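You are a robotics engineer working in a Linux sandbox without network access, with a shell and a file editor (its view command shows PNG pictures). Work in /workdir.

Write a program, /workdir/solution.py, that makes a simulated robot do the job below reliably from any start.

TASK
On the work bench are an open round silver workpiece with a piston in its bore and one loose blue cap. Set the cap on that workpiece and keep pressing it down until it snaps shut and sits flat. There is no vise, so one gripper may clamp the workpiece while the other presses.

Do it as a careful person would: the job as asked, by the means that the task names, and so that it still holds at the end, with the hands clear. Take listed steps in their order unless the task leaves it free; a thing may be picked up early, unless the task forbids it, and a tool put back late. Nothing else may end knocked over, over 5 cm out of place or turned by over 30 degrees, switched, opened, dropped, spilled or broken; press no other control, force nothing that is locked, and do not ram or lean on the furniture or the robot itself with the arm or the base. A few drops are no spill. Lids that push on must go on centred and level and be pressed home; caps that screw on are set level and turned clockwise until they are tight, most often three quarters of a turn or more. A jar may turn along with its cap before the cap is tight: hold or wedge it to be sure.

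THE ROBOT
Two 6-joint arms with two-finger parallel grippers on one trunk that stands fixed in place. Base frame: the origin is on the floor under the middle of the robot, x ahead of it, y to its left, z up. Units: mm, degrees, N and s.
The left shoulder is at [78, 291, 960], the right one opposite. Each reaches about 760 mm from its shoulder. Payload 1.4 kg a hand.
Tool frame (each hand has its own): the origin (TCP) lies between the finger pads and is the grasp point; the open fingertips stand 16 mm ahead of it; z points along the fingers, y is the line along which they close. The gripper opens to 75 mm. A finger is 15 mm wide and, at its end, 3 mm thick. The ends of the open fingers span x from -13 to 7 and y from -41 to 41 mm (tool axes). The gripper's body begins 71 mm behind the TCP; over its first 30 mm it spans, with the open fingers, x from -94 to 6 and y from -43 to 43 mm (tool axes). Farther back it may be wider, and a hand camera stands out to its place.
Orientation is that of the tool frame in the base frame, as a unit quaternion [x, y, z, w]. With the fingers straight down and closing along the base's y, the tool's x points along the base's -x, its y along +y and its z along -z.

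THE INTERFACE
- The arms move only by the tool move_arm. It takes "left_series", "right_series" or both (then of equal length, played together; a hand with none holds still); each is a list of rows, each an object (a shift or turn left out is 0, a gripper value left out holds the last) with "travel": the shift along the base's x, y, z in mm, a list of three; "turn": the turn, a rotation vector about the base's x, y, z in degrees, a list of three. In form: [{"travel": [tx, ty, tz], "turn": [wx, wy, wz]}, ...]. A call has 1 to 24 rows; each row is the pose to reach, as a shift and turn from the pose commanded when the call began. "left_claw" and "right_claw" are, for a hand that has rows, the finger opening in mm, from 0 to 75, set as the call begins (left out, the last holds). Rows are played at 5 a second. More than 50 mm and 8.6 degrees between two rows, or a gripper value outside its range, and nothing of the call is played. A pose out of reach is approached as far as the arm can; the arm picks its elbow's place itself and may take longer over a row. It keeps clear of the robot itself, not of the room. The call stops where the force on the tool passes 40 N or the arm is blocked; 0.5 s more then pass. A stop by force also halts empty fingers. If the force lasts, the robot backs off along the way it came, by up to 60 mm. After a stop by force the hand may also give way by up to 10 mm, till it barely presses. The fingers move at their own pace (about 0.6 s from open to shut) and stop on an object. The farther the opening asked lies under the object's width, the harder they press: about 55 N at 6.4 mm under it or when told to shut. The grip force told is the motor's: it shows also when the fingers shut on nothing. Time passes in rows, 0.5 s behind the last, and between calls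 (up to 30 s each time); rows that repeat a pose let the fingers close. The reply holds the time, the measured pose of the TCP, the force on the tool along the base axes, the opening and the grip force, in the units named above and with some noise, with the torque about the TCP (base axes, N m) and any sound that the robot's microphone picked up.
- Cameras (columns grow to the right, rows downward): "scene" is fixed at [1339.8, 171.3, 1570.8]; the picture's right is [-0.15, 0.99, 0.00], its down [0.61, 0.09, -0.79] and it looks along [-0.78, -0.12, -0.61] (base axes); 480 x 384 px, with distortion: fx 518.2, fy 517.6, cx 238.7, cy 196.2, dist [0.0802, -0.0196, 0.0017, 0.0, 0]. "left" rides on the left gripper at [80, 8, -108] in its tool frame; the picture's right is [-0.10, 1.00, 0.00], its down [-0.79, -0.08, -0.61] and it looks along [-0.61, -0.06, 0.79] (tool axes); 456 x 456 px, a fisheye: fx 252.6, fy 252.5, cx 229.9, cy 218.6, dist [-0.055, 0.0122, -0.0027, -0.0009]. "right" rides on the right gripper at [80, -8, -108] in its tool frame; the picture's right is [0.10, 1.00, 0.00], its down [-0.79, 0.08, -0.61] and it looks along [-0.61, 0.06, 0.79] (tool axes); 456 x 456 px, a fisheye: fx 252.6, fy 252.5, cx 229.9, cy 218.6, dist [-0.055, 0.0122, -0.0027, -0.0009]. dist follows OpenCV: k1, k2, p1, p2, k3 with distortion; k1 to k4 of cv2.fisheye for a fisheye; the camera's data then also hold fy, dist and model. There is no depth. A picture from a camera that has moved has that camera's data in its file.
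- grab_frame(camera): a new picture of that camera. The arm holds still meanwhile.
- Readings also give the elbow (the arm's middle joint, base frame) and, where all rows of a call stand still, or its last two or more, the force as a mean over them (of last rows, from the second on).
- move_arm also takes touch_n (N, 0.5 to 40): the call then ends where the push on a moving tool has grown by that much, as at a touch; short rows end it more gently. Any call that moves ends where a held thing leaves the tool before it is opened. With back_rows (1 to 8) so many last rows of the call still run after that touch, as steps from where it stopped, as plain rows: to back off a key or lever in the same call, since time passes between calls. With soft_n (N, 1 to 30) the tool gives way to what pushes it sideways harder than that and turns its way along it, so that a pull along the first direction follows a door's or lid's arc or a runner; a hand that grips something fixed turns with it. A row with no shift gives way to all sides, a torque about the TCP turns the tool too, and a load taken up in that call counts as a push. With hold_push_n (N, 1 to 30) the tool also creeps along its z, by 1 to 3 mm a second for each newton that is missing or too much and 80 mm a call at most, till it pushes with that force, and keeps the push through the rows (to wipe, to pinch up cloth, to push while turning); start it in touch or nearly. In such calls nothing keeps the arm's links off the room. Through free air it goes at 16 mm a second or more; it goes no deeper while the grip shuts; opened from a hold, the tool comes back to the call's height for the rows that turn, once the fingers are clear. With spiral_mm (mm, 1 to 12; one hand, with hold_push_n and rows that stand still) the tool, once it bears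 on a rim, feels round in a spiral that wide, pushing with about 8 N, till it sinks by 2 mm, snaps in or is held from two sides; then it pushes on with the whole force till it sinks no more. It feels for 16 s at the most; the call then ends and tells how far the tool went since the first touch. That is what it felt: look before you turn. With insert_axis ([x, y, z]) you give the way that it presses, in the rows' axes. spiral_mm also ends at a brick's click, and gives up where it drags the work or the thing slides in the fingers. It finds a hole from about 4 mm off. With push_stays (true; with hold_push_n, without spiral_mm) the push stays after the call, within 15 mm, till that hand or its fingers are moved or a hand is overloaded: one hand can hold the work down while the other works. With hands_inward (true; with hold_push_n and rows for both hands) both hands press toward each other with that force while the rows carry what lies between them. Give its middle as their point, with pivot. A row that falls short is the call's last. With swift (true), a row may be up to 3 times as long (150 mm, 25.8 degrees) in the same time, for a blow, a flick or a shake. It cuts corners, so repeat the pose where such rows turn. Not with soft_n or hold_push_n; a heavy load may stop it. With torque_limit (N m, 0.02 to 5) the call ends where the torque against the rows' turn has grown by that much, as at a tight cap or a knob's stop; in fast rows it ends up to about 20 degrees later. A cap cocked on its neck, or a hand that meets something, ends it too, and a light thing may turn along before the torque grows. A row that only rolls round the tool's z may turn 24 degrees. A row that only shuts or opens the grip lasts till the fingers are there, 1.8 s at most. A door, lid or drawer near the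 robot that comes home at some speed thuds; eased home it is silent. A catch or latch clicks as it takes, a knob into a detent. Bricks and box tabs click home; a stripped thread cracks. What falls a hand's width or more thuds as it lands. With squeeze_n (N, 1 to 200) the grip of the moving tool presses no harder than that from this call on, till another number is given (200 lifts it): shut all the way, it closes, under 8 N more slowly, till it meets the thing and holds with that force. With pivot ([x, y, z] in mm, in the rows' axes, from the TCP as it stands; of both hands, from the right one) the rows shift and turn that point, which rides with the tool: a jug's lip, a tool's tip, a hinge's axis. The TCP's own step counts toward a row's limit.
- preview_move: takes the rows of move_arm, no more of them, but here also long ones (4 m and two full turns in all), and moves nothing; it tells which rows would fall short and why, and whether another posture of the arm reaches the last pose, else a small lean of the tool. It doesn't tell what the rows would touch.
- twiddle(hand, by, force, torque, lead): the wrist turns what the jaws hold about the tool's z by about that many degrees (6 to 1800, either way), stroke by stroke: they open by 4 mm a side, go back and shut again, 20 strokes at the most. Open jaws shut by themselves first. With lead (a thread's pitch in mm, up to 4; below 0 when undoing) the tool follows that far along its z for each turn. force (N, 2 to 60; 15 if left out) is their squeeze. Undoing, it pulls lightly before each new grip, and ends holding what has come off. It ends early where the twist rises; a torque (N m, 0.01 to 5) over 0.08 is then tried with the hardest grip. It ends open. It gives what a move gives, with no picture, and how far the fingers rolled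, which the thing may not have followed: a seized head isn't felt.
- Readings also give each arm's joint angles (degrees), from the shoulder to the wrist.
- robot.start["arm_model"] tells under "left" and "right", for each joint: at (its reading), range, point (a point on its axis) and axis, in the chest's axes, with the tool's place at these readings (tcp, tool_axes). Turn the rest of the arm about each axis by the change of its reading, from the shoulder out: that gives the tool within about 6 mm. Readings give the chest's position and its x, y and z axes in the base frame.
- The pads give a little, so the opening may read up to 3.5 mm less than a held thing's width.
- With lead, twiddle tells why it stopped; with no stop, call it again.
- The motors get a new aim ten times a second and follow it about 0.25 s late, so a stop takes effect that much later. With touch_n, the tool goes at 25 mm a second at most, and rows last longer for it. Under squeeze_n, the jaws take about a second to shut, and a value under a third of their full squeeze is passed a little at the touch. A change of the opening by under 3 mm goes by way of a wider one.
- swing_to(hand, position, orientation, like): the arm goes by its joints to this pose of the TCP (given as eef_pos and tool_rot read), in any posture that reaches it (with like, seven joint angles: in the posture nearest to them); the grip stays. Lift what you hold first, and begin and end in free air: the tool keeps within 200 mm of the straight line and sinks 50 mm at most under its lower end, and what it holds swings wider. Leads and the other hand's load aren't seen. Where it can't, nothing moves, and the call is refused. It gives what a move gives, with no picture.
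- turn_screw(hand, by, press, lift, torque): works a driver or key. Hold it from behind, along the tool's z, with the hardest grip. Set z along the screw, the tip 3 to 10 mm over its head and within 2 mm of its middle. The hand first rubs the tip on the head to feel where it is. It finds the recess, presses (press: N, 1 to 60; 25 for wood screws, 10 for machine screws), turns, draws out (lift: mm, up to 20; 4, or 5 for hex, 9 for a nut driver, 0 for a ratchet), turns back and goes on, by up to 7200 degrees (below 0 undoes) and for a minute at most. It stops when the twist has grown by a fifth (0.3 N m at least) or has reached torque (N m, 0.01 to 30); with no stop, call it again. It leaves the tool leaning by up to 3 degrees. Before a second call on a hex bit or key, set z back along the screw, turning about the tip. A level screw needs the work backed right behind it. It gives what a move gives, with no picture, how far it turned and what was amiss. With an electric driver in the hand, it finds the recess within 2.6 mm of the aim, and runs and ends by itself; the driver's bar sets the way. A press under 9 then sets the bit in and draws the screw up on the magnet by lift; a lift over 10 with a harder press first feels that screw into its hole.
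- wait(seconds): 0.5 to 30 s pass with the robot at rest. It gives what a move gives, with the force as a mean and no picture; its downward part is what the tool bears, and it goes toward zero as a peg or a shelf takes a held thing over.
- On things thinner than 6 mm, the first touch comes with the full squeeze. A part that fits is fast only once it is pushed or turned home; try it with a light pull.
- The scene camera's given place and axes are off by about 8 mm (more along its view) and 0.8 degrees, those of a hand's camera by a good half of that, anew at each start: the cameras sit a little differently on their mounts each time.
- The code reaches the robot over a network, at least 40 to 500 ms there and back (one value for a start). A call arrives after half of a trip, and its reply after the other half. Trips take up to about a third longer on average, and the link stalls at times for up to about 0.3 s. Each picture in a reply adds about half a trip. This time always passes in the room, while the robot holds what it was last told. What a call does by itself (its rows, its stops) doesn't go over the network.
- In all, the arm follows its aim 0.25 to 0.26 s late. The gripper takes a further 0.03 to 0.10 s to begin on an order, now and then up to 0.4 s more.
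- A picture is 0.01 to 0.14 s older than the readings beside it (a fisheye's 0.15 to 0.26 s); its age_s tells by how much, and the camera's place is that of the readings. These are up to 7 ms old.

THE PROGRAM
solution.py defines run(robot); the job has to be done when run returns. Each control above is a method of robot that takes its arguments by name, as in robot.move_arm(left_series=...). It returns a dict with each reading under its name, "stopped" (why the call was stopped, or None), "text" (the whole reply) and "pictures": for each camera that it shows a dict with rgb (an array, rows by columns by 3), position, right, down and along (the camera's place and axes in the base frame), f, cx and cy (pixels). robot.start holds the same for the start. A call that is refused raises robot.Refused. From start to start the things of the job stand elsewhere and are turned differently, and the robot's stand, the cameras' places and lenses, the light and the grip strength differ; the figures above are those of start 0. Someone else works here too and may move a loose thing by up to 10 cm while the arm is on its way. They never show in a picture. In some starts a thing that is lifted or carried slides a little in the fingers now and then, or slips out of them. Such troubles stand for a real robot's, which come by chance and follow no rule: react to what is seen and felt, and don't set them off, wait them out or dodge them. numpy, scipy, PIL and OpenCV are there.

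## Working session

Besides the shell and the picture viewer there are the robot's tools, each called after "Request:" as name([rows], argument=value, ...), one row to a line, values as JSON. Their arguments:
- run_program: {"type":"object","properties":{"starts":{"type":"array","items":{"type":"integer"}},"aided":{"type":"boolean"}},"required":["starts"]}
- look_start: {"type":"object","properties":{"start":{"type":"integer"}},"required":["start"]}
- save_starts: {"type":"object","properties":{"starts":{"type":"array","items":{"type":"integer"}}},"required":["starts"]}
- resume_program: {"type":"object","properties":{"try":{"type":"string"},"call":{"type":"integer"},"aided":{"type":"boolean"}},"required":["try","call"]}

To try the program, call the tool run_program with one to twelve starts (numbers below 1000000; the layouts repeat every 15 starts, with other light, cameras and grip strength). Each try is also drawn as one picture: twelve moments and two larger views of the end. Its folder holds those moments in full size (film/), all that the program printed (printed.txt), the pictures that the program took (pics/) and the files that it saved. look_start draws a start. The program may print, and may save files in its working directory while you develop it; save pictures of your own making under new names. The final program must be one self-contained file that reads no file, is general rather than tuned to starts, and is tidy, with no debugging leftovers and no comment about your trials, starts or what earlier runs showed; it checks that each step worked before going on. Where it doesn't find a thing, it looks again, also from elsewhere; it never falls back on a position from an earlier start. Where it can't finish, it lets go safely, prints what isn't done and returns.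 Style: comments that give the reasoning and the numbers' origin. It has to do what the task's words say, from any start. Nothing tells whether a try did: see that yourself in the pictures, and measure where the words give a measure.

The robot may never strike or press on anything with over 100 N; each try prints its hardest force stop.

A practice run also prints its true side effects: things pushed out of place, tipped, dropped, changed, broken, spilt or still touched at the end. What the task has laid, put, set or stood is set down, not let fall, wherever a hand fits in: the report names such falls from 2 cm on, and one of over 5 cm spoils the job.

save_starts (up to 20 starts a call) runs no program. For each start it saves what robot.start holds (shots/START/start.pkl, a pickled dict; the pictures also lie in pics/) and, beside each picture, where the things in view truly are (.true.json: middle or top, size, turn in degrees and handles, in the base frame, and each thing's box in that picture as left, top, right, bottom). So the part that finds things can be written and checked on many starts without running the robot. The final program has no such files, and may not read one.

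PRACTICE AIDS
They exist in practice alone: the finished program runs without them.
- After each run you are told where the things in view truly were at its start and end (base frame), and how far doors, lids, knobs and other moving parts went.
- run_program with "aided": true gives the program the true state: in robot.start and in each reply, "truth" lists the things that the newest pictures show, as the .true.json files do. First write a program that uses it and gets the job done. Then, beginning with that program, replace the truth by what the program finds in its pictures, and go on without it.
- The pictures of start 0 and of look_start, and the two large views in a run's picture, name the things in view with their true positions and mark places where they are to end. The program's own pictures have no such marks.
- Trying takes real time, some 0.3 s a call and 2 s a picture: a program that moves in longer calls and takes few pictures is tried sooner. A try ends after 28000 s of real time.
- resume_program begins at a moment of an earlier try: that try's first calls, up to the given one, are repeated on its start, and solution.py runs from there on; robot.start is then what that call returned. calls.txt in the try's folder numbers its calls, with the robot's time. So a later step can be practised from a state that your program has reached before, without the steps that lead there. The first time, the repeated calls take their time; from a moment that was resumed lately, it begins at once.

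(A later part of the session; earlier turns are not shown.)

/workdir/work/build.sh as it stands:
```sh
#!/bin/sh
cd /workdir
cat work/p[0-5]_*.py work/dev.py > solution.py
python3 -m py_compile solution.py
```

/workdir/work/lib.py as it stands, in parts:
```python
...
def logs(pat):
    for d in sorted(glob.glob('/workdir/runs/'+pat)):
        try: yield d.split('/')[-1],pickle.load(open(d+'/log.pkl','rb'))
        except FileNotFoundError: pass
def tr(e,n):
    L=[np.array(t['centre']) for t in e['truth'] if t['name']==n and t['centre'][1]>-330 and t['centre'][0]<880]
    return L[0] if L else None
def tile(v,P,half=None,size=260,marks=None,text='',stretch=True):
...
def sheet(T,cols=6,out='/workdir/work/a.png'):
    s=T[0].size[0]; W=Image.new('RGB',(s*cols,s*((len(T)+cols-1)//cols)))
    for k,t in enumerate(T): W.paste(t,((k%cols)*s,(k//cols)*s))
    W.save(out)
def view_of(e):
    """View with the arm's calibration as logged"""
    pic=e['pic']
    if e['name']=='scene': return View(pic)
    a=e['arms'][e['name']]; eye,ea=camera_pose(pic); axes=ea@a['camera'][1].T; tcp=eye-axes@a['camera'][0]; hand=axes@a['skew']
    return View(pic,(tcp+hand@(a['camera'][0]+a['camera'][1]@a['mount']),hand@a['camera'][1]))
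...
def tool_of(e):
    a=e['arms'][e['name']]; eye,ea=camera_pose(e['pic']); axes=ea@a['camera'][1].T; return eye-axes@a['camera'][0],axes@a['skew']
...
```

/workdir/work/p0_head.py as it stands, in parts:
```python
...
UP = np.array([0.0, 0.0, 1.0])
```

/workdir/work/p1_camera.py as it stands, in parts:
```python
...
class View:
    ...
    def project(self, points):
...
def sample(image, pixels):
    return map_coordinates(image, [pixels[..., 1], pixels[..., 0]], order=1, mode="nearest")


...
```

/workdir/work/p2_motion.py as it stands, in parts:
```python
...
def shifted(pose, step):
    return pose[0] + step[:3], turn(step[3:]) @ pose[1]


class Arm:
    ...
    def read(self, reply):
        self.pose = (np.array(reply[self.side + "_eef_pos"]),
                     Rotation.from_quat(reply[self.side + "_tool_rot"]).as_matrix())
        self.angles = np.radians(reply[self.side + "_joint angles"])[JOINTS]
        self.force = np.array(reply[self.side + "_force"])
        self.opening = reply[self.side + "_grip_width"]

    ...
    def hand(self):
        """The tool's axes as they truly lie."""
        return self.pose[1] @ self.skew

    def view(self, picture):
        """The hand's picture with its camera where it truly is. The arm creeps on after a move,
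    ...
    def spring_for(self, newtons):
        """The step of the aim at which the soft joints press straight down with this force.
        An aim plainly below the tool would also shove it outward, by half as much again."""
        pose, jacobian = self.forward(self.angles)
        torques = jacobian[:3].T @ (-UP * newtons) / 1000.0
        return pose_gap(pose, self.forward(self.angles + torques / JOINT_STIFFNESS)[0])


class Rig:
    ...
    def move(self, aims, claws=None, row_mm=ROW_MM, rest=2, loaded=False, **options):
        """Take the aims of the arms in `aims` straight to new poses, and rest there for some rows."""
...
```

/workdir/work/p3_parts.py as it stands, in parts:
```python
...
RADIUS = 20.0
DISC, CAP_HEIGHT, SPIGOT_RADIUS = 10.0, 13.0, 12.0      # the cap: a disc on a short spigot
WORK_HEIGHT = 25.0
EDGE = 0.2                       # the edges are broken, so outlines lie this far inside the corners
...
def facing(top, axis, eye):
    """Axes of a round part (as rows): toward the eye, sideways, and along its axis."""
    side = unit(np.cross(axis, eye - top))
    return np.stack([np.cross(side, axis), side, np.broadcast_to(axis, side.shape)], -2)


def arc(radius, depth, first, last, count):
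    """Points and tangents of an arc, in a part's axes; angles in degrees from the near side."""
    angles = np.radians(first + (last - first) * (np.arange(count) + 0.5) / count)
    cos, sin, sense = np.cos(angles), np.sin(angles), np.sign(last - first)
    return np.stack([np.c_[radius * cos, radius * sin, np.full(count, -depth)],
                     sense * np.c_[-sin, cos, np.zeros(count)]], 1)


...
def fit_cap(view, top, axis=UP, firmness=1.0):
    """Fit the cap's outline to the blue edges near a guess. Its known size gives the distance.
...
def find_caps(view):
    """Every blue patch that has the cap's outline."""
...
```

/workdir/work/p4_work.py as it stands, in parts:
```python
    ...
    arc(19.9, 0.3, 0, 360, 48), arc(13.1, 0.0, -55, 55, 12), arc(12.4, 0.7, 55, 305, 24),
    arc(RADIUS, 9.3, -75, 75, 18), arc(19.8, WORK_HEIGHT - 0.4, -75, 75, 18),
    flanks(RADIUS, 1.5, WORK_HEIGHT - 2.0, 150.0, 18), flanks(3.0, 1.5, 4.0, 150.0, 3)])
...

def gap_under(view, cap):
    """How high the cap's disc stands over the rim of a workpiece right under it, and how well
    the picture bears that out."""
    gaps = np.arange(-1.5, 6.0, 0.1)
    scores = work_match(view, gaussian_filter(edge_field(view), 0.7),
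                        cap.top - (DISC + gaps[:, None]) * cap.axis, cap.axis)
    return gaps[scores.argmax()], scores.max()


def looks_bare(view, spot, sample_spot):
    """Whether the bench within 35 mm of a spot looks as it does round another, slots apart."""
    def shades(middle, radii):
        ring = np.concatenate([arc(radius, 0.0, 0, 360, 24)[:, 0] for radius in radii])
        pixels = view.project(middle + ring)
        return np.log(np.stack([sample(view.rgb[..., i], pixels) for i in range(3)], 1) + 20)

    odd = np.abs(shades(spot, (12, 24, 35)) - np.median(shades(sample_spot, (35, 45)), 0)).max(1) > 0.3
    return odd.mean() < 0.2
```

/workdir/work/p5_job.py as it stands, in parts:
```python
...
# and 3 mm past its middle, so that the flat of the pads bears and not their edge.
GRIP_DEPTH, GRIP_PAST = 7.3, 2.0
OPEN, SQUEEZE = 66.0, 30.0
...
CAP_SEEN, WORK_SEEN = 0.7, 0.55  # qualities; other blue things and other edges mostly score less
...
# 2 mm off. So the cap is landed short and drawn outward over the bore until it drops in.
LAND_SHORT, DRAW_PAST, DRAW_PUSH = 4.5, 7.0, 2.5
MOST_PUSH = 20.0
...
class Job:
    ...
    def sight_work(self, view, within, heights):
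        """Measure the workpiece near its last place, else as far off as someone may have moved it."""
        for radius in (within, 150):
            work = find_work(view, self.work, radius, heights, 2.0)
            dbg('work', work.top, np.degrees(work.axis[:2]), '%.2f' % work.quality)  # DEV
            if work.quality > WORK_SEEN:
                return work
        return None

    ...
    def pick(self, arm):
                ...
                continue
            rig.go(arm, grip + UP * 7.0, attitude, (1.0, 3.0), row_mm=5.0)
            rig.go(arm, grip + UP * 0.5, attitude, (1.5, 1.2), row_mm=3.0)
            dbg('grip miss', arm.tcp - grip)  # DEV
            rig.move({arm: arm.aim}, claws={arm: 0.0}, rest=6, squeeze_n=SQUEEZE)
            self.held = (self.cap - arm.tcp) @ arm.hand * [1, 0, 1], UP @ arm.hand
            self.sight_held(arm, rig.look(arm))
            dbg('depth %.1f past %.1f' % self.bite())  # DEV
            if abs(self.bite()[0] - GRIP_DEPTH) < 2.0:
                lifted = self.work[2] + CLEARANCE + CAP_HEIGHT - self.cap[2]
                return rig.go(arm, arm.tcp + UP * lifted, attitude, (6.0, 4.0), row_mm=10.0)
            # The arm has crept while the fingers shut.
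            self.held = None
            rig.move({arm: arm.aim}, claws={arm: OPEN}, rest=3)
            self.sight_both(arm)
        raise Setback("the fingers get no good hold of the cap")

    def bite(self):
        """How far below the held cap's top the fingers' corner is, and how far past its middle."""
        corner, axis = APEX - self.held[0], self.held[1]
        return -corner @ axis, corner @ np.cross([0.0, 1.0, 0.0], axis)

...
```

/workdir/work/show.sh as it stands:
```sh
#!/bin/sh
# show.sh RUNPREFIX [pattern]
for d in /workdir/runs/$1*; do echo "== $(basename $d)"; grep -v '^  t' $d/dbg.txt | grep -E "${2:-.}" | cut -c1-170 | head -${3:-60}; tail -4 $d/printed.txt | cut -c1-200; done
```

```bash
cd /workdir/work; sh show.sh 020 . 70
```

```text
== 020_start3
[pic 0] mount right [ 3.6  1.3 -1.8] 0.97
[pic 1] mount left [-5.4 -2.8  0.9] 0.94
survey [616.4 -73.7 786.6] 0.98 [570.6  51.9 803.2] 0.69
[pic 2] cap [616.9 -77.  792.5] [ 0.6 -0.8] 0.98 skew [ 0.8 -0.3 -0.5]
work [576.3  53.8 805.3] [-0.5 -0.3] 0.68
lean 40.5 to place 40.5
[pic 3] cap [616.1 -79.8 795.7] [0.5 0.3] 1.00 skew [ 0.8 -0.8 -0.4]
work [576.6  49.2 808.8] [-0.7 -0.2] 0.57
lean 40.5 to place 40.5
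[pic 4] cap [616.  -79.5 795.5] [-0.5 -0. ] 1.00 skew [ 0.6 -0.4 -0.3]
work [576.8  50.8 808.5] [-0.3 -1.3] 0.61
lean 40.5 to place 40.5
grip miss [0.  0.4 1.5]
[pic 5] held [2.1 0.  8.3] [-0. -0.] 0.98
depth 8.4 past 2.2
[pic 6] held [ 2.1 -0.   7.9] [-0.7  0.3] 0.90
work [580.2  56.6 807.7] [ 0.4 -0. ] 0.63
[pic 7] held [2.  0.  8.3] [-0.4  0. ] 0.95
work [580.2  56.4 808. ] [-0.1  0.1] 0.75
offset [-2.8 -0.3 12.8] TRUE [ 1.4  0.3 11. ] tilt 0 W [573.  50.]
[pic 8] held [1.9 0.  8.4] [-0.5  0.1] 0.94
work [576.5  54.  808.7] [-0.7  0.3] 0.62
offset [-2.8 -0.1  7.3] TRUE [0. 0. 6.] tilt 0 W [573.  50.]
[pic 9] landed [ 1.7  0.1 -0. ] Fz 2.2 TRUE [ 0.8 -0.6 -1. ] tilt 1 W [572.  51.] seen gap 5.9 0.36
[pic 10] preload [ 2.4  0.2 -0.9] Fz 5.3 TRUE [ 0.6  0.8 -1. ] tilt 1 W [573.  51.] seen gap 2.0 0.37
draw [ 2.5  0.2 -1. ] Fz 3.1 
draw [ 2.7 -0.  -1.1] Fz 3.8 
draw [ 4.5 -0.3 -1.5] Fz 4.7 
draw [ 6.3  0.4 -1.6] Fz 4.0 
draw [ 9.2 -0.1 -1.3] Fz 4.1 
draw [11.2 -0.  -1.6] Fz 5.0 
draw [14.1  0.2 -1.7] Fz 4.8 
[pic 11] drawn [14.1  0.2 -1.7] Fz 4.8 TRUE [ 0.6  0.8 -1. ] tilt 1 W [583.  58.] seen gap 5.5 0.33
press 2 False [ 1.7 -0.  -0.7] Fz 6.5 
!!  ['heard: snap']
press 4 True [ 1.1  0.1 -2.4] Fz 8.5 
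press 6 True [ 1.3 -0.2 -3. ] Fz 12.2 
[pic 12] pressed [ 1.3 -0.2 -3. ] Fz 12.2 TRUE [ 0.  0. -3.] tilt 0 W [585.  60.] seen gap 4.1 0.31
[pic 13] final [591.6  64.5 818.7] [0.6 0.6] 1.00 gap 2.3 0.34 True
== 020_start7
[pic 0] mount right [ 1.2 -6.3 -1.9] 0.95
[pic 1] mount left [-8.6 -2.4 -1.2] 0.95
survey [ 688.1 -118.   761.2] 0.80 [620.5  46.6 799.2] 0.59
[pic 2] cap [668.6 -66.6 805.6] [-4.9  0.1] 0.99 skew [-1.1  4.7  0.8]
work [619.8  69.9 816.9] [-0.9 -0.5] 0.46
work [619.8  69.9 816.9] [-0.9 -0.5] 0.46
lean 44.0 to place 44.0
[pic 3] cap [662.6 -66.9 814.9] [-1.  -0.2] 1.00 skew [-1.3  5.7  1. ]
work [621.   63.6 827.5] [-0.5 -1. ] 0.56
lean 46.0 to place 46.0
[pic 4] cap [660.9 -67.9 816.4] [-0.8 -0.4] 1.00 skew [-1.2  6.6  0.9]
lean 45.0 to place 45.0
grip miss [ 0.2  0.1 -0. ]
[pic 5] held [ 0.9 -0.1  8.8] [0.1 0.1] 0.94
depth 8.8 past 1.2
[pic 6] held [0.9 0.  8.7] [1.3 0.4] 0.95
work [622.8  69.4 827.1] [0.1 0.2] 0.57
[pic 7] held [ 0.6 -0.   9.2] [1.2 0.6] 0.97
work [619.9  68.2 828.5] [-0.6 -0.4] 0.64
offset [-4.1 -2.2 13.2] TRUE [-3.9 -2.2 13. ] tilt 1 W [621.  50.]
[pic 8] held [ 0.5 -0.1  9.3] [1.3 0.9] 0.95
work [620.7  70.  829.1] [ 0.1 -0.2] 0.53
work [620.7  70.  829.1] [ 0.1 -0.2] 0.53
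           ~~~~~~~~~~^^^^^
  File "solution.py", line 794, in align
    raise Setback("the workpiece is out of sight")
<run_path>.Setback: the workpiece is out of sight
```

```bash
cd /workdir/work; cat > t17.py <<'E'
exec(open('/workdir/work/lib.py').read())
T=[]
for pat,idx in (('020_start3',(6,7,8,9,11,12,13)),('020_start7',(3,6,7,8))):
  for n,L in logs(pat):
    for i in idx:
        e=L[i]; v=view_of(e); tcp,hand=tool_of(e)
        P=tcp+hand@[2,0,8]-UP*(25 if i!=13 else 60)
        if i==3: P=np.array([621,63.6,815])
        T.append(tile(v,P,size=300,text='%s %d'%(n,i)))
sheet(T,4)
E
python3 t17.py
```

```text
(no output)
```

View /workdir/work/a.png

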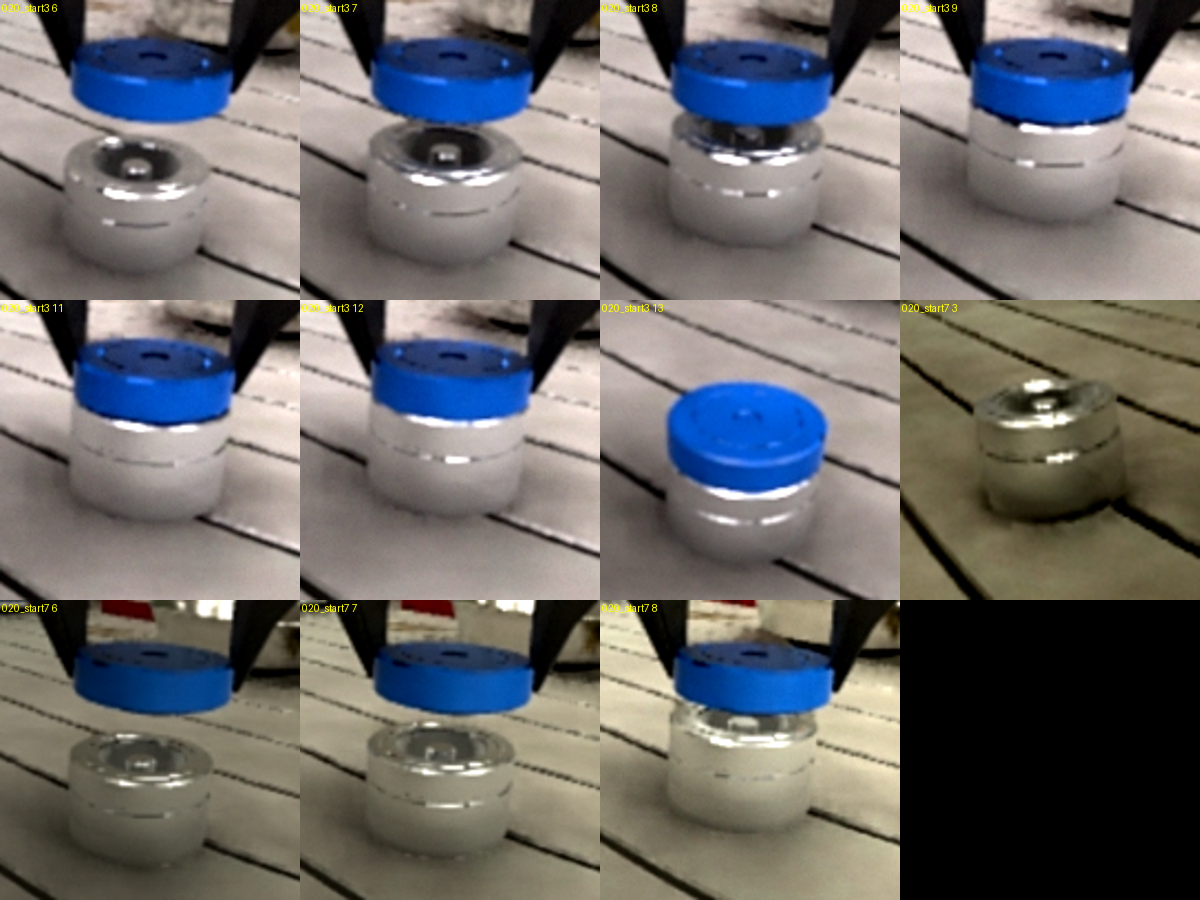

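```bash
cd /workdir/work; python3 - <<'E'
s=open('p4_work.py').read()
a=s.index('def gap_under'); b=s.index('def looks_bare')
s=s[:a]+'''def gap_under(view, cap):
    """How high the cap's disc stands over the rim of a workpiece right under it, judged by the
    thin line of the groove; and how many times that line stands out from the plain side."""
    gaps = np.arange(-3.0, 7.0, 0.1)
    ring = arc(RADIUS, DISC + GROOVE, -60, 60, 40)[:, 0] @ facing(cap.top, cap.axis, view.eye)
    shade = np.log(view.grey + 20)
    above, on, below = (sample(shade, view.project(cap.top + ring - (gaps[:, None, None] + step) * cap.axis))
                        for step in (-1.0, 0.0, 1.0))
    # The groove is dark in places and glints in others; glints must not outweigh the rest.
    line = np.sqrt(np.abs(on - (above + below) / 2)).mean(1)
    line = gaussian_filter(line, 3.0)
    return gaps[line.argmax()], line.max() / np.median(line)


'''+s[b:]
s=s.replace("arc(RADIUS, 9.3, -75","arc(RADIUS, GROOVE, -75")
open('p4_work.py','w').write(s)
s=open('p3_parts.py').read()
s=s.replace("WORK_HEIGHT = 25.0","WORK_HEIGHT, GROOVE = 25.0, 9.3                         # the workpiece, and the groove round its side")
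open('p3_parts.py','w').write(s)
s=open('p5_job.py').read()
s=s.replace("if work.quality > WORK_SEEN:\n                return work","if work.quality > (0.4 if radius < 50 else WORK_SEEN):\n                return work")
open('p5_job.py','w').write(s)
E
cat > t18.py <<'E'
exec(open('/workdir/work/lib.py').read())
for n,L in logs(sys.argv[1]):
    out=[]
    for i,e in enumerate(L):
        c,w=tr(e,'cap'),tr(e,'capped workpiece')
        if c is None or w is None or np.linalg.norm((c-w)[:2])>12 or c[2]-w[2]>20.5 or e['name']=='scene': continue
        v=view_of(e); tcp,hand=tool_of(e)
        f=fit_cap(v,tcp+hand@[2,0,8],UP,.3)
        if f.quality<.7: f=max(find_caps(v)+[f],key=lambda f:f.quality)
        out.append('%d: true %d/%.0f seen %.1f x%.1f'%(i,c[2]-w[2]-16,np.linalg.norm((c-w)[:2]),*gap_under(v,f)))
    print(n,' | '.join(out))
E
python3 t18.py '020*'; sh build.sh
```

```text
020_start3 9: true 2/1 seen 1.0 x2.9 | 10: true 2/1 seen 1.0 x2.7 | 11: true 2/1 seen 0.9 x2.4 | 12: true 0/0 seen 0.1 x2.8 | 13: true 0/0 seen 0.3 x1.7
020_start7 
```

Request:
run_program(starts=[7,2,5,0], aided=true)

```text
start 7: the program ran to its end; ended at 118 s after 77 calls; force stops 0; side effects: none; picture: runs/021_start7/film.png
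truly, at the start (base frame, mm): capped workpiece middle [621.0, 50.0, 797.0], turned -90.0 degrees; fitted piston middle [621.0, 50.0, 800.0], turned -170.0 degrees; cap middle [660.0, -80.0, 791.0], turned -90.0 degrees
truly, at the end (base frame, mm): capped workpiece middle [628.0, 55.0, 797.0], turned -90.0 degrees; cap middle [628.0, 55.0, 813.0], turned -78.0 degrees; fitted piston middle [628.0, 55.0, 800.0], turned -166.0 degrees
truly, parts that move: kitchen scale tare button slides from 0 (shut) to 2 (open) mm: -0 at the start, -0 to -0 on the way, -0 at the end

start 2: the program ran to its end; ended at 106 s after 74 calls; force stops 0; side effects: none; picture: runs/021_start2/film.png
truly, at the start (base frame, mm): capped workpiece middle [564.0, 0.0, 797.0], turned -90.0 degrees; cap middle [610.0, -130.0, 791.0], turned -90.0 degrees; fitted piston middle [564.0, 0.0, 800.0], turned -170.0 degrees
truly, at the end (base frame, mm): capped workpiece middle [570.0, 5.0, 797.0], turned -90.0 degrees; cap middle [570.0, 5.0, 813.0], turned -77.0 degrees; fitted piston middle [570.0, 5.0, 800.0], turned -169.0 degrees
truly, parts that move: kitchen scale tare button slides from 0 (shut) to 2 (open) mm: -0 at the start, -0 to -0 on the way, -0 at the end

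start 5: the program crashed; ended at 112 s after 63 calls; force stops 0; side effects: capped silver/cap is still touched; picture: runs/021_start5/film.png
truly, at the start (base frame, mm): capped workpiece middle [672.0, 0.0, 797.0], turned -90.0 degrees; cap middle [660.0, -130.0, 791.0], turned -90.0 degrees; fitted piston middle [672.0, 0.0, 800.0], turned -170.0 degrees
truly, at the end (base frame, mm): capped workpiece middle [687.0, 8.0, 798.0], turned -90.0 degrees; cap middle [687.0, 8.0, 814.0], turned -78.0 degrees; fitted piston middle [687.0, 8.0, 800.0], turned -169.0 degrees; sponge middle [892.0, -30.0, 801.0]; steel parts dish middle [927.0, 100.0, 806.0], turned -90.0 degrees; nut middle [915.0, 128.0, 803.0], turned -90.0 degrees; hex key middle [860.0, -210.0, 787.0], turned -70.0 degrees; cross screwdriver middle [1002.0, -140.0, 800.0], turned -86.0 degrees; piston middle [922.0, -334.0, 798.0], turned -90.0 degrees; kitchen scale tare button middle [876.0, 390.0, 804.0], slid to -0.0 (shut 0.0, open 2.0); piston tray middle [895.0, -380.0, 793.0], turned -90.0 degrees; left press button middle [1103.0, -156.0, 810.0], slid to -0.0 (shut 0.0, open 4.0)
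truly, parts that move: kitchen scale tare button slides from 0 (shut) to 2 (open) mm: -0 at the start, -0 to -0 on the way, -0 at the end; left press button slides from 0 (shut) to 4 (open) mm: -0 at the start, -0 to -0 on the way, -0 at the end
Traceback (most recent call last):
  File "solution.py", line 915, in run
    Job(robot).do()
    ~~~~~~~~~~~~~^^
  File "solution.py", line 905, in do
    self.press(arm)
    ~~~~~~~~~~^^^^^
  File "solution.py", line 843, in press
    rig.move({arm: shifted(base, arm.spring_for(push))}, row_mm=6.0, rest=3, loaded=True)
    ~~~~~~~~^^^^^^^^^^^^^^^^^^^^^^^^^^^^^^^^^^^^^^^^^^^^^^^^^^^^^^^^^^^^^^^^^^^^^^^^^^^^^
  File "solution.py", line 327, in move
    raise Setback(reply["stopped"])
<run_path>.Setback: stopped in row 7 (right hand): the arm was blocked; the commanded pose is now the measured one

start 0: the program crashed; ended at 314 s after 206 calls; force stops 0; side effects: capped silver/cap is still touched; picture: runs/021_start0/film.png
truly, at the start (base frame, mm): capped workpiece middle [656.0, 100.0, 797.0], turned -90.0 degrees; fitted piston middle [656.0, 100.0, 800.0], turned -170.0 degrees
truly, at the end (base frame, mm): capped workpiece middle [670.0, 97.0, 798.0], turned -90.0 degrees; cap middle [670.0, 97.0, 814.0], turned -77.0 degrees; sponge middle [876.0, 70.0, 801.0]; steel parts dish middle [911.0, 200.0, 806.0], turned -90.0 degrees; hex key middle [910.0, -110.0, 787.0], turned -70.0 degrees; piston middle [912.0, -228.0, 798.0], turned -90.0 degrees; piston middle [926.0, -264.0, 798.0], turned -90.0 degrees
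Traceback (most recent call last):
  File "solution.py", line 915, in run
    Job(robot).do()
    ~~~~~~~~~~~~~^^
  File "solution.py", line 905, in do
    self.press(arm)
    ~~~~~~~~~~^^^^^
  File "solution.py", line 843, in press
    rig.move({arm: shifted(base, arm.spring_for(push))}, row_mm=6.0, rest=3, loaded=True)
    ~~~~~~~~^^^^^^^^^^^^^^^^^^^^^^^^^^^^^^^^^^^^^^^^^^^^^^^^^^^^^^^^^^^^^^^^^^^^^^^^^^^^^
  File "solution.py", line 327, in move
    raise Setback(reply["stopped"])
<run_path>.Setback: stopped in row 7 (left hand): the arm was blocked; the commanded pose is now the measured one
```

```bash
cd /workdir/work; sh show.sh 021 'depth|offset|landed|preload|draw|press|final|!!|work' 70
```

```text
== 021_start0
work [663.9 107.5 800.8] [-0.9 -0.7] 0.56
depth 12.6 past 3.8
depth 11.2 past 2.5
depth 10.3 past 6.1
depth 9.8 past -0.5
depth 10.2 past 3.1
depth 8.4 past 4.0
work [664.4  99.7 796.7] [0.  0.8] 0.59
work [662.5 105.2 808.4] [ 0.1 -0.2] 0.70
depth 5.3 past 2.0
depth 10.4 past 1.1
depth 6.5 past 4.5
work [662.  103.4 808.5] [-0.2  0.4] 0.70
work [660.4 102.3 808.6] [-0.   0.2] 0.73
offset [-4.1  1.5 14. ] TRUE [-3.8  1.9 14. ] tilt 0 W [656. 100.]
work [660.3 101.5 808.4] [-0.  -0.3] 0.63
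offset [-4.1  1.2  5.3] TRUE [-4.7  1.6  6. ] tilt 1 W [656. 100.]
[pic 27] landed [ 4.3 -0.  -0.9] Fz 2.5 TRUE [ 0.  0. -1.] tilt 3 W [656. 101.] seen gap 1.4 3.03
[pic 28] preload [ 4.  -0.1 -2.2] Fz 5.2 TRUE [ 0.9  0.3 -1. ] tilt 3 W [656. 101.] seen gap 1.2 3.07
draw [ 4.1 -0.3 -2.4] Fz 4.6 
draw [ 4.4 -0.2 -2.6] Fz 6.3 
draw [ 6.8 -0.1 -2.6] Fz 5.7 
draw [ 8.7  0.3 -2.7] Fz 6.6 
draw [10.   0.3 -3.1] Fz 6.8 
draw [13.3 -0.1 -3.2] Fz 6.4 
[pic 29] drawn [13.3 -0.1 -3.2] Fz 6.4 TRUE [ 0.  0. -2.] tilt 2 W [665.  98.] seen gap 0.9 3.10
press 2 False [ 1.5  0.6 -0.9] Fz 8.1 
!!  ['heard: snap']
press 4 True [ 1.6  1.1 -2.4] Fz 10.3 
!! stopped in row 7 (left hand): the arm was blocked; the commanded pose is now the measured one ['stopped in row 7 (left hand): the arm was blocked; the commanded pose i
    ~~~~~~~~^^^^^^^^^^^^^^^^^^^^^^^^^^^^^^^^^^^^^^^^^^^^^^^^^^^^^^^^^^^^^^^^^^^^^^^^^^^^^
  File "solution.py", line 327, in move
    raise Setback(reply["stopped"])
<run_path>.Setback: stopped in row 7 (left hand): the arm was blocked; the commanded pose is now the measured one
== 021_start2
work [568.4   8.2 812. ] [-1.   0.1] 0.68
work [564.7   6.8 817.3] [-0.7  0. ] 0.75
work [564.5   9.6 817.3] [ 0.  -0.2] 0.57
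depth 7.9 past 4.4
work [567.9  14.7 817.6] [-0.2 -0.1] 0.64
work [563.7  12.2 819.8] [-0.4  0.1] 0.60
offset [-3.8  0.8 13.5] TRUE [-1.7  1.1 13. ] tilt 1 W [564.   0.]
work [563.8  11.2 819.8] [ 0.2 -0. ] 0.58
offset [-3.2  0.5  7.7] TRUE [-2.6  1.6  8. ] tilt 1 W [564.   0.]
[pic 9] landed [ 4.  -0.  -1.3] Fz 1.2 TRUE [ 0.5  0.9 -1. ] tilt 1 W [563.   0.] seen gap 1.1 2.57
[pic 10] preload [ 3.4  0.7 -2.4] Fz 5.2 TRUE [ 0.5  0.9 -1. ] tilt 1 W [563.   0.] seen gap 0.9 2.61
draw [ 3.3  0.5 -2.6] Fz 2.8 
draw [ 3.3  0.4 -2.9] Fz 2.6 
draw [ 3.6 -0.1 -2.9] Fz 2.9 
draw [ 4.  -0.3 -3.1] Fz 5.1 
draw [ 4.9 -0.3 -3.4] Fz 3.7 
draw [ 7.1  0.  -3.5] Fz 4.2 
draw [ 9.  -0.1 -3.5] Fz 4.3 
draw [11.6 -0.1 -3.7] Fz 4.9 
[pic 11] drawn [11.6 -0.1 -3.7] Fz 4.9 TRUE [ 0.5  0.9 -1. ] tilt 1 W [570.   4.] seen gap 1.1 2.63
press 2 False [ 0.5  1.  -0.8] Fz 7.4 
!!  ['heard: snap']
press 4 True [ 0.1  1.1 -2.4] Fz 9.5 
press 6 True [ 0.5  1.  -3.2] Fz 13.1 
[pic 12] pressed [ 0.5  1.  -3.2] Fz 13.1 TRUE [ 0.  0. -3.] tilt 0 W [571.   5.] seen gap -0.1 2.80
[pic 13] final [572.3  18.5 828.4] [0.2 0.4] 1.00 gap -0.3 1.74 True
== 021_start5
work [669.3   3.6 803.3] [-0.1 -1.3] 0.52
work [669.3   3.6 803.3] [-0.1 -1.3] 0.52
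work [671.   -1.4 807.5] [-0.9 -0.5] 0.47
work [671.   -1.4 807.5] [-0.9 -0.5] 0.47
depth 7.4 past 2.7
work [678.9   3.1 807.1] [0.1 0.3] 0.72
work [680.2   2.3 808.2] [-0.2 -0.3] 0.67
offset [-2.9  1.1 12.4] TRUE [-1.4  1.8 12. ] tilt 1 W [672.   0.]
work [677.7  -1.3 808.8] [-0.2 -0.1] 0.46
offset [-3.1  0.7  5.5] TRUE [-2.7  1.3  5. ] tilt 1 W [672.   0.]
[pic 9] landed [1.9 0.  0.4] Fz 0.2 TRUE [ 0.  0. -1.] tilt 2 W [670.   0.] seen gap 1.2 2.26
[pic 10] preload [ 0.3 -0.1 -1.1] Fz 2.3 TRUE [ 0.  0. -1.] tilt 2 W [669.   0.] seen gap 0.8 2.39
draw [ 0.1  0.1 -1.2] Fz 3.0 
draw [ 0.6  0.  -1.3] Fz 2.7 
draw [ 2.4  0.  -1.7] Fz 4.1 
draw [ 4.1 -0.3 -1.7] Fz 4.2 
draw [ 5.3 -0.2 -1.8] Fz 4.0 
draw [ 7.8 -0.  -1.9] Fz 4.4 
draw [ 9.8 -0.  -1.8] Fz 3.8 
draw [12.7 -0.2 -1.9] Fz 4.8 
[pic 11] drawn [12.7 -0.2 -1.9] Fz 4.8 TRUE [ 0.  0. -1.] tilt 2 W [680.   5.] seen gap 0.8 2.32
press 2 False [ 2.5  0.3 -0.9] Fz 6.2 
!!  ['heard: snap']
press 4 True [ 3.1  0.8 -2.9] Fz 8.5 
!! stopped in row 7 (right hand): the arm was blocked; the commanded pose is now the measured one ['stopped in row 7 (right hand): the arm was blocked; the commanded pose
    ~~~~~~~~^^^^^^^^^^^^^^^^^^^^^^^^^^^^^^^^^^^^^^^^^^^^^^^^^^^^^^^^^^^^^^^^^^^^^^^^^^^^^
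  File "solution.py", line 327, in move
    raise Setback(reply["stopped"])
<run_path>.Setback: stopped in row 7 (right hand): the arm was blocked; the commanded pose is now the measured one
== 021_start7
work [627.6  64.4 822.3] [-0.5 -0.8] 0.57
work [618.7  62.8 829. ] [-0.3 -0.9] 0.41
work [618.7  62.8 829. ] [-0.3 -0.9] 0.41
depth 6.6 past 2.0
work [616.9  67.6 829.3] [-0.5 -0.1] 0.58
work [617.1  66.3 830.2] [-0.6 -0.6] 0.62
offset [-4.5  0.3 13.4] TRUE [-6.7  0.8 14. ] tilt 1 W [621.  50.]
work [618.1  66.4 829.6] [-0.4  0.1] 0.62
offset [-5.5  0.4  6.7] TRUE [-8.   0.5  7. ] tilt 1 W [621.  50.]
[pic 9] landed [ 3.8  0.2 -0.5] Fz 1.7 TRUE [-0.8  0.5 -1. ] tilt 1 W [619.  49.] seen gap 1.2 2.97
[pic 10] preload [ 2.7  0.6 -2.6] Fz 2.3 TRUE [ 0.  0. -1.] tilt 1 W [618.  49.] seen gap 1.0 3.19
draw [ 2.5  0.5 -3. ] Fz 2.4 
draw [ 3.   0.3 -3.1] Fz 3.8 
draw [ 3.9  0.1 -3.4] Fz 3.8 
draw [ 5.6  0.4 -3.6] Fz 3.9 
draw [ 7.5  0.2 -3.3] Fz 5.0 
draw [ 9.5  0.2 -3.6] Fz 5.2 
draw [12.4  0.  -3.5] Fz 5.1 
[pic 11] drawn [12.4  0.  -3.5] Fz 5.1 TRUE [ 0.5  0.8 -1. ] tilt 1 W [626.  53.] seen gap 1.3 3.16
press 2 False [ 0.9  0.1 -1.4] Fz 7.6 
!!  ['heard: snap']
press 4 True [ 1.   1.  -3.9] Fz 9.3 
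press 6 True [ 1.2  1.4 -5.3] Fz 11.8 
[pic 12] pressed [ 1.2  1.4 -5.3] Fz 11.8 TRUE [ 0.  0. -3.] tilt 0 W [627.  54.] seen gap 0.1 2.84
[pic 13] final [626.9  74.7 838.8] [0.8 0.5] 1.00 gap 0.0 2.58 True
```

```bash
cd /workdir; grep -v '^work' runs/021_start0/dbg.txt | cut -c1-130 | sed 's/F \[.*\] w/w/' | head -120
```

```text
  t 2.8 r at [ 528.3 -171.1 1005.3] err [-2.3  0.1  4.1] [ 0.  -0.3 -0.1] w 75.2 q3 40
  t 2.8 l at [526.2 102.8 989.8] err [-2.3 -0.5  3.1] [-0.2 -0.3  0.1] w 75.0 q3 29
[pic 0] mount right [-3.4  1.2 -1.8] 1.00
[pic 1] mount left [ 2.9 -1.   8.8] 0.98
survey [734.7 -20.1 765.6] 0.93 [658.3  94.6 797.6] 0.66
  t 11.3 l at [294.2 164.5 986.7] err [3.2 0.9 0. ] [ 0.2 -0.3 -0.2] w 75.0 q3 95
  t 13.5 r at [611.7 -72.6 886.6] err [-2.6 -2.5  1. ] [ 0.1  0.1 -0.3] w 66.0 q3 30
[pic 2] cap [718.8 -27.6 790.5] [ 0.5 -0.2] 0.92 skew [ 0.3 -0.4 -0.2]
lean 56.0 to place 62.5
  t 16.9 r at [709.9 -32.3 845.2] err [-0.2 -1.1  0. ] [-0.1  0.1 -0. ] w 66.0 q3 27
[pic 3] cap [717.6 -29.5 794.3] [-0.1  0.1] 0.99 skew [ 0.2 -0.4 -0.1]
lean 55.5 to place 62.5
  t 18.9 r at [710.5 -31.7 826.7] err [0.1 0.8 7.7] [ 0.2 -0.5  0.1] w 66.0 q3 29
  t 20.4 r at [711.1 -31.7 825.6] err [ 0.9  1.4 11.2] [ 0.2 -0.5  0.1] w 66.0 q3 30
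  t 21.9 r at [709.7 -32.7 818.1] err [0.  1.  7.7] [ 0.3 -0.5 -0. ] w 66.0 q3 32
[pic 4] cap [718.2 -29.4 794.8] [-0.2 -0.2] 0.91 skew [ 0.3 -0.1 -0.1]
lean 55.5 to place 62.0
  t 23.9 r at [709.8 -32.5 812.7] err [-0.7  0.8  7.6] [ 0.2 -0.3  0.1] w 66.0 q3 31
  t 25.1 r at [710.7 -32.2 808.5] err [-0.8  1.   6. ] [ 0.1 -0.2 -0.1] w 66.0 q3 30
  t 26.6 r at [711.4 -32.3 805.4] err [-0.3  1.   6.8] [ 0.1 -0.1 -0.1] w 66.0 q3 29
  t 27.9 r at [712.2 -32.1 805.9] err [0.9 1.3 9.3] [ 0.3 -0.5 -0. ] w 66.0 q3 29
  t 29.4 r at [712.2 -32.  803.1] err [ 1.9  1.7 10.9] [ 0.3 -0.6 -0.1] w 66.0 q3 30
grip miss [1.2 0.4 1.6]
  t 32.7 r at [711.7 -32.  798. ] err [1.4 1.7 5.8] [ 0.2 -0.8 -0. ] w 38.8 q3 31
[pic 5] held [-2.1  0.3  5.5] [-1.4 -0.6] 0.85
depth 12.6 past 3.8
  t 34.7 r at [711.2 -32.1 798.4] err [0.9 1.6 6.2] [ 0.2 -0.4  0. ] w 65.9 q3 30
[pic 6] cap [718.  -29.7 795.7] [-1.3 -0.4] 0.94 skew [ 0.2  1.3 -0.1]
lean 54.0 to place 61.0
  t 36.9 r at [711.  -32.  798.5] err [0.9 1.7 0.3] [ 0.1 -0.3  0. ] w 65.9 q3 30
  t 38.6 r at [710.8 -32.4 798.9] err [ 0.6  1.7 -5.3] [ 0.2 -0.4  0. ] w 65.9 q3 31
  t 40.3 r at [708.6 -34.1 799. ] err [ -1.9   0.1 -11.2] [-0.1  0.4  0.1] w 65.9 q3 31
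  t 42.0 r at [711.4 -32.3 814. ] err [-1.2  0.7 -2.2] [-0.1  0.3  0.1] w 65.9 q3 24
  t 43.3 r at [711.7 -32.2 814.3] err [-0.7  1.   0.7] [-0.   0.2 -0. ] w 65.9 q3 24
  t 44.8 r at [712.2 -32.6 811.1] err [0.2 0.8 2.2] [ 0.  -0.1  0. ] w 65.9 q3 26
  t 46.1 r at [711.  -32.8 807.5] err [-0.2  0.6 -0.5] [ 0.   0.1 -0. ] w 65.9 q3 28
  t 47.4 r at [711.  -32.9 807.4] err [-0.4  0.3  2. ] [ 0.   0.1 -0. ] w 65.9 q3 28
  t 48.9 r at [711.7 -32.1 808.1] err [0.2 0.8 7.2] [ 0.2 -0.3  0.1] w 65.9 q3 28
  t 50.4 r at [710.6 -32.8 802.9] err [-0.5  0.5  5. ] [ 0.2 -0.1  0. ] w 65.9 q3 30
grip miss [-0.6 -0.3  0.2]
  t 53.7 r at [710.2 -32.9 799.8] err [-0.9  0.4  1.9] [ 0.2 -0.1  0. ] w 38.7 q3 31
[pic 7] held [-1.6  0.1  7.4] [ 0.1 -0.3] 0.86
depth 11.2 past 2.5
  t 55.7 r at [710.3 -32.9 802.2] err [-0.8  0.4  4.3] [ 0.   0.1 -0. ] w 65.4 q3 30
[pic 8] cap [718.5 -29.1 795.6] [1.4 0.7] 0.88 skew [ 0.1 -0.3  0. ]
lean 55.5 to place 62.5
  t 57.6 r at [711.4 -32.3 805.6] err [-0.5  0.3  3.1] [ 0.  -0.1  0. ] w 65.4 q3 28
  t 58.9 r at [711.  -32.  805.7] err [-0.9  0.4  1. ] [ 0.1 -0.1  0.1] w 65.4 q3 28
  t 60.5 r at [711.5 -32.  809.6] err [-0.6  0.5  0.8] [ 0.   0.1 -0. ] w 65.4 q3 26
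  t 62.0 r at [711.7 -32.1 809.6] err [-0.3  0.4  4.9] [ 0.  -0.1  0. ] w 65.4 q3 26
  t 63.6 r at [712.  -32.2 806.7] err [0.3 0.3 8. ] [ 0.  -0.1  0. ] w 65.4 q3 26
  t 64.9 r at [713.2 -31.7 805.9] err [2.  0.7 9.5] [ 0.2 -0.5  0.1] w 65.4 q3 27
  t 66.2 r at [711.7 -32.3 798.1] err [2.  0.4 3.6] [ 0.2 -0.5  0.1] w 65.4 q3 30
  t 67.5 r at [711.6 -31.9 798.3] err [2.2 0.6 1. ] [ 0.2 -0.5  0.1] w 65.4 q3 30
  t 69.0 r at [711.4 -32.  798.6] err [ 2.2  0.7 -3.4] [ 0.2 -0.5  0.1] w 65.4 q3 31
  t 70.5 r at [711.  -32.1 798.7] err [ 1.9  0.6 -7.8] [ 0.2 -0.4  0. ] w 65.4 q3 31
  t 72.0 r at [708.9 -33.3 799.1] err [ -0.5  -0.6 -11.8] [-0.2  0.4  0.1] w 65.4 q3 30
  t 73.6 r at [711.2 -32.  812.2] err [-0.1 -0.3 -2.9] [-0.1  0.1  0.1] w 65.4 q3 26
  t 75.1 r at [711.5 -32.  812.4] err [ 0.1 -0.2  2.9] [-0.1  0.1  0.1] w 65.4 q3 26
  t 76.8 r at [712.8 -31.4 812.3] err [1.5 0.4 8.8] [ 0.2 -0.4  0. ] w 65.4 q3 27
  t 78.5 r at [710.6 -32.2 804.4] err [0.5 0.2 6.9] [ 0.1 -0.2 -0. ] w 65.4 q3 30
  t 79.8 r at [711.5 -32.4 804. ] err [ 0.8 -0.1  7.5] [ 0.1 -0.2 -0. ] w 65.4 q3 30
  t 81.1 r at [710.8 -32.3 801.7] err [ 0.3 -0.3  7.9] [-0.  -0.2  0.1] w 65.4 q3 29
grip miss [-0.5 -0.2 -0.6]
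  t 84.2 r at [713.4 -30.9 800.4] err [2.9 1.1 6.6] [ 0.3 -1.   0.1] w 38.6 q3 30
[pic 9] held [1.  0.2 5.1] [-1.  -0.5] 0.87
depth 10.3 past 6.1
  t 86.2 r at [713.4 -31.2 800.3] err [2.9 0.8 6.5] [ 0.4 -1.   0.1] w 65.5 q3 30
[pic 10] cap [718.2 -29.4 795.6] [-0.7 -0.7] 0.82 skew [ 0.4  0.7 -0.3]
lean 54.5 to place 61.5
  t 88.4 r at [711.6 -32.6 798.2] err [ 3.   0.1 -1.6] [ 0.3 -0.9  0. ] w 65.5 q3 33
  t 90.1 r at [710.3 -32.9 798.6] err [ 2.  -0.5 -7.2] [ 0.2 -0.5  0.1] w 65.4 q3 33
  t 91.8 r at [708.1 -33.8 799.1] err [ -0.9  -1.8 -12.7] [-0.1  0.1  0.1] w 65.4 q3 32
  t 93.5 r at [710.2 -32.1 813.1] err [-1.3 -1.3 -4.7] [-0.1  0.2  0.1] w 65.4 q3 27
  t 94.8 r at [711.2 -31.7 814.7] err [-1.1 -0.8 -0.9] [-0.1  0.2  0.1] w 65.4 q3 26
  t 96.3 r at [712.9 -31.1 818.2] err [0.5 0.3 5.8] [-0.  -0.2  0.1] w 65.4 q3 24
  t 97.8 r at [711.  -32.3 808.6] err [-0.   0.1  1.4] [-0.  -0.1  0.1] w 65.4 q3 28
  t 99.3 r at [711.2 -32.1 808.3] err [0.  0.3 4.5] [-0.  -0.1  0.1] w 65.4 q3 28
  t 100.8 r at [712.2 -32.2 808.7] err [ 1.   0.4 10.2] [ 0.1 -0.3  0. ] w 65.4 q3 28
  t 102.3 r at [712.  -31.5 804.3] err [ 1.6  1.2 11.2] [ 0.2 -0.6  0.2] w 65.4 q3 29
  t 103.6 r at [710.6 -32.3 798.9] err [0.8 1.  6.7] [ 0.1 -0.3  0.2] w 65.4 q3 31
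  t 104.9 r at [710.9 -32.6 798.9] err [0.6 0.7 4.2] [ 0.1 -0.3  0.2] w 65.4 q3 31
  t 106.4 r at [710.7 -32.3 800.7] err [0.2 0.8 1.6] [-0.  -0.1  0.1] w 65.4 q3 29
  t 107.7 r at [711.3 -32.4 803.3] err [0.3 0.7 2.9] [-0.  -0.1  0.1] w 65.4 q3 28
grip miss [ 0.1 -0.1  0.9]
  t 110.8 r at [710.5 -32.4 801. ] err [-0.5  0.7  0.6] [-0.  -0.1  0.1] w 38.6 q3 29
[pic 11] held [-2.4  0.1 10.9] [1.2 1.1] 0.80
depth 9.8 past -0.5
  t 113.2 r at [710.3 -32.2 801.1] err [-0.7  0.9  0.7] [-0.  -0.1  0.1] w 65.5 q3 29
[pic 12] cap [719.5 -28.2 795.6] [0.8 0.8] 0.85 skew [ 0.1 -0.4  0. ]
lean 56.0 to place 62.5
  t 115.1 r at [711.8 -32.5 805.5] err [-0.4 -0.3 -0.4] [-0.  -0.1  0.1] w 65.5 q3 27
  t 116.4 r at [712.7 -32.  809.3] err [ 0.2 -0.9  1.2] [ 0.1 -0.1  0.1] w 65.5 q3 26
  t 117.9 r at [713.  -31.5 809.4] err [ 0.8 -1.   5.2] [ 0.1 -0.2  0.2] w 65.5 q3 25
  t 119.5 r at [712.5 -30.8 805.3] err [ 0.9 -0.5  7.1] [ 0.1 -0.4  0.1] w 65.5 q3 27
  t 120.9 r at [711.3 -31.1 801.4] err [-0.1 -0.5  4.8] [ 0.1 -0.3  0.2] w 65.5 q3 29
  t 122.1 r at [712.5 -31.  802. ] err [ 0.4 -0.3  4.6] [ 0.1 -0.3  0.2] w 65.5 q3 28
grip miss [ 0.3  0.2 -0.2]
  t 125.4 r at [712.6 -31.2 801.1] err [ 0.5 -0.5  3.7] [-0.1  0.   0.2] w 38.6 q3 24
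[pic 13] held [-0.7  0.1  7.8] [0.6 0.2] 0.77
depth 10.2 past 3.1
  t 127.4 r at [712.  -30.1 798.6] err [-0.1  0.6  1.2] [ 0.2 -0.2  0.3] w 65.6 q3 27
[pic 14] cap [718.8 -29.7 795.8] [-1.1 -0.5] 0.88 skew [0.2 0.9 0. ]
lean 54.5 to place 61.5
  t 129.6 r at [709.9 -32.  799.3] err [ -1.9   0.6 -10.4] [-0.1  0.7  0.3] w 65.6 q3 28
  t 131.3 r at [708.7 -33.  799.4] err [ -4.6   0.  -16.3] [-0.3  1.2  0.2] w 65.6 q3 27
  t 133.0 r at [714.  -31.  821.2] err [-1.8  1.7 -0.5] [0.  0.1 0.2] w 65.6 q3 19
  t 134.7 r at [709.5 -33.5 803.6] err [ -4.6   0.4 -12.1] [-0.4  1.2  0. ] w 65.6 q3 25
  t 136.3 r at [713.9 -31.3 821.1] err [-2.   1.8  1.8] [0.  0.1 0.2] w 65.6 q3 19
  t 138.1 r at [712.4 -32.7 811.6] err [-1.8  1.5 -1.7] [-0.   0.3  0.2] w 65.6 q3 24
  t 139.6 r at [712.  -32.6 808.2] err [-1.8  1.4 -0.1] [0.  0.1 0.2] w 65.6 q3 27
  t 141.0 r at [712.5 -32.4 808.2] err [-1.1  1.6  2.9] [ 0.1 -0.1  0.2] w 65.6 q3 27
  t 142.5 r at [713.3 -32.3 807.9] err [0.2 1.8 7.6] [ 0.3 -0.3  0.1] w 65.6 q3 27
  t 144.0 r at [712.2 -32.6 802.4] err [0.3 1.7 6.9] [ 0.3 -0.3  0.1] w 65.6 q3 30
grip miss [ 0.4 -0.  -0.3]
  t 147.1 r at [713.9 -32.  802.4] err [2.  2.3 6.9] [ 0.4 -1.1  0.1] w 38.5 q3 31
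[pic 15] held [1.3 0.2 8. ] [ 0.3 -0.4] 0.84
depth 8.4 past 4.0
  t 149.4 r at [706.2 -34.3 825.9] err [ -4.2  -0.9 -17.7] [-0.5  1.2  0.1] w 38.5 q3 29
  t 151.1 r at [713.6 -32.4 853.7] err [-0.2  0.3  4.1] [ 0.2 -0.6  0.1] w 38.5 q3 19
```

```bash
cd /workdir/work; python3 - <<'E'
s=open('p5_job.py').read()
s=s.replace('''            rig.move({arm: shifted(base, arm.spring_for(push))}, row_mm=6.0, rest=3, loaded=True)
''','''            try:
                rig.move({arm: shifted(base, arm.spring_for(push))}, row_mm=6.0, rest=3, loaded=True)
            except Setback:
                break
''')
s=s.replace("LAND_SHORT, DRAW_PAST, DRAW_PUSH = 4.5, 7.0, 2.5","LAND_SHORT, DRAW_PAST, DRAW_PUSH = 4.5, 3.5, 2.5")
s=s.replace("GRIP_DEPTH, GRIP_PAST = 7.3, 2.0","GRIP_DEPTH, GRIP_PAST = 11.8, 2.0").replace("abs(self.bite()[0] - GRIP_DEPTH) < 2.0","self.bite()[0] > 11.0")
open('p5_job.py','w').write(s)
E
sh build.sh
```

```text
(no output)
```

Request:
run_program(starts=[3,5,8], aided=true)

```text
start 3: the program ran to its end; ended at 243 s after 136 calls; force stops 0; side effects: none; picture: runs/022_start3/film.png
truly, at the start (base frame, mm): capped workpiece middle [573.0, 50.0, 797.0], turned -90.0 degrees; fitted piston middle [573.0, 50.0, 800.0], turned -170.0 degrees; cap middle [610.0, -80.0, 791.0], turned -90.0 degrees
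truly, at the end (base frame, mm): capped workpiece middle [579.0, 56.0, 797.0], turned -92.0 degrees; cap middle [588.0, 62.0, 816.0], turned -78.0 degrees; fitted piston middle [580.0, 56.0, 800.0], turned -172.0 degrees
truly, parts that move: kitchen scale tare button slides from 0 (shut) to 2 (open) mm: -0 at the start, -0 to -0 on the way, -0 at the end

start 5: the program ran to its end; ended at 102 s after 57 calls; force stops 0; side effects: none; picture: runs/022_start5/film.png
truly, at the start (base frame, mm): capped workpiece middle [672.0, 0.0, 797.0], turned -90.0 degrees; cap middle [660.0, -130.0, 791.0], turned -90.0 degrees; fitted piston middle [672.0, 0.0, 800.0], turned -170.0 degrees
truly, at the end (base frame, mm): capped workpiece middle [683.0, 5.0, 797.0], turned -89.0 degrees; cap middle [683.0, 5.0, 813.0], turned -79.0 degrees; fitted piston middle [683.0, 5.0, 800.0], turned -168.0 degrees
truly, parts that move: kitchen scale tare button slides from 0 (shut) to 2 (open) mm: -0 at the start, -0 to -0 on the way, -0 at the end

start 8: the program ran to its end; ended at 98 s after 58 calls; force stops 0; side effects: none; picture: runs/022_start8/film.png
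truly, at the start (base frame, mm): capped workpiece middle [603.0, 50.0, 797.0], turned -90.0 degrees; fitted piston middle [603.0, 50.0, 800.0], turned -170.0 degrees; cap middle [660.0, -80.0, 791.0], turned -90.0 degrees
truly, at the end (base frame, mm): capped workpiece middle [603.0, 52.0, 797.0], turned -89.0 degrees; cap middle [603.0, 52.0, 813.0], turned -78.0 degrees; fitted piston middle [603.0, 52.0, 800.0], turned -168.0 degrees
truly, parts that move: kitchen scale tare button slides from 0 (shut) to 2 (open) mm: -0 at the start, -0 to -0 on the way, -0 at the end
```

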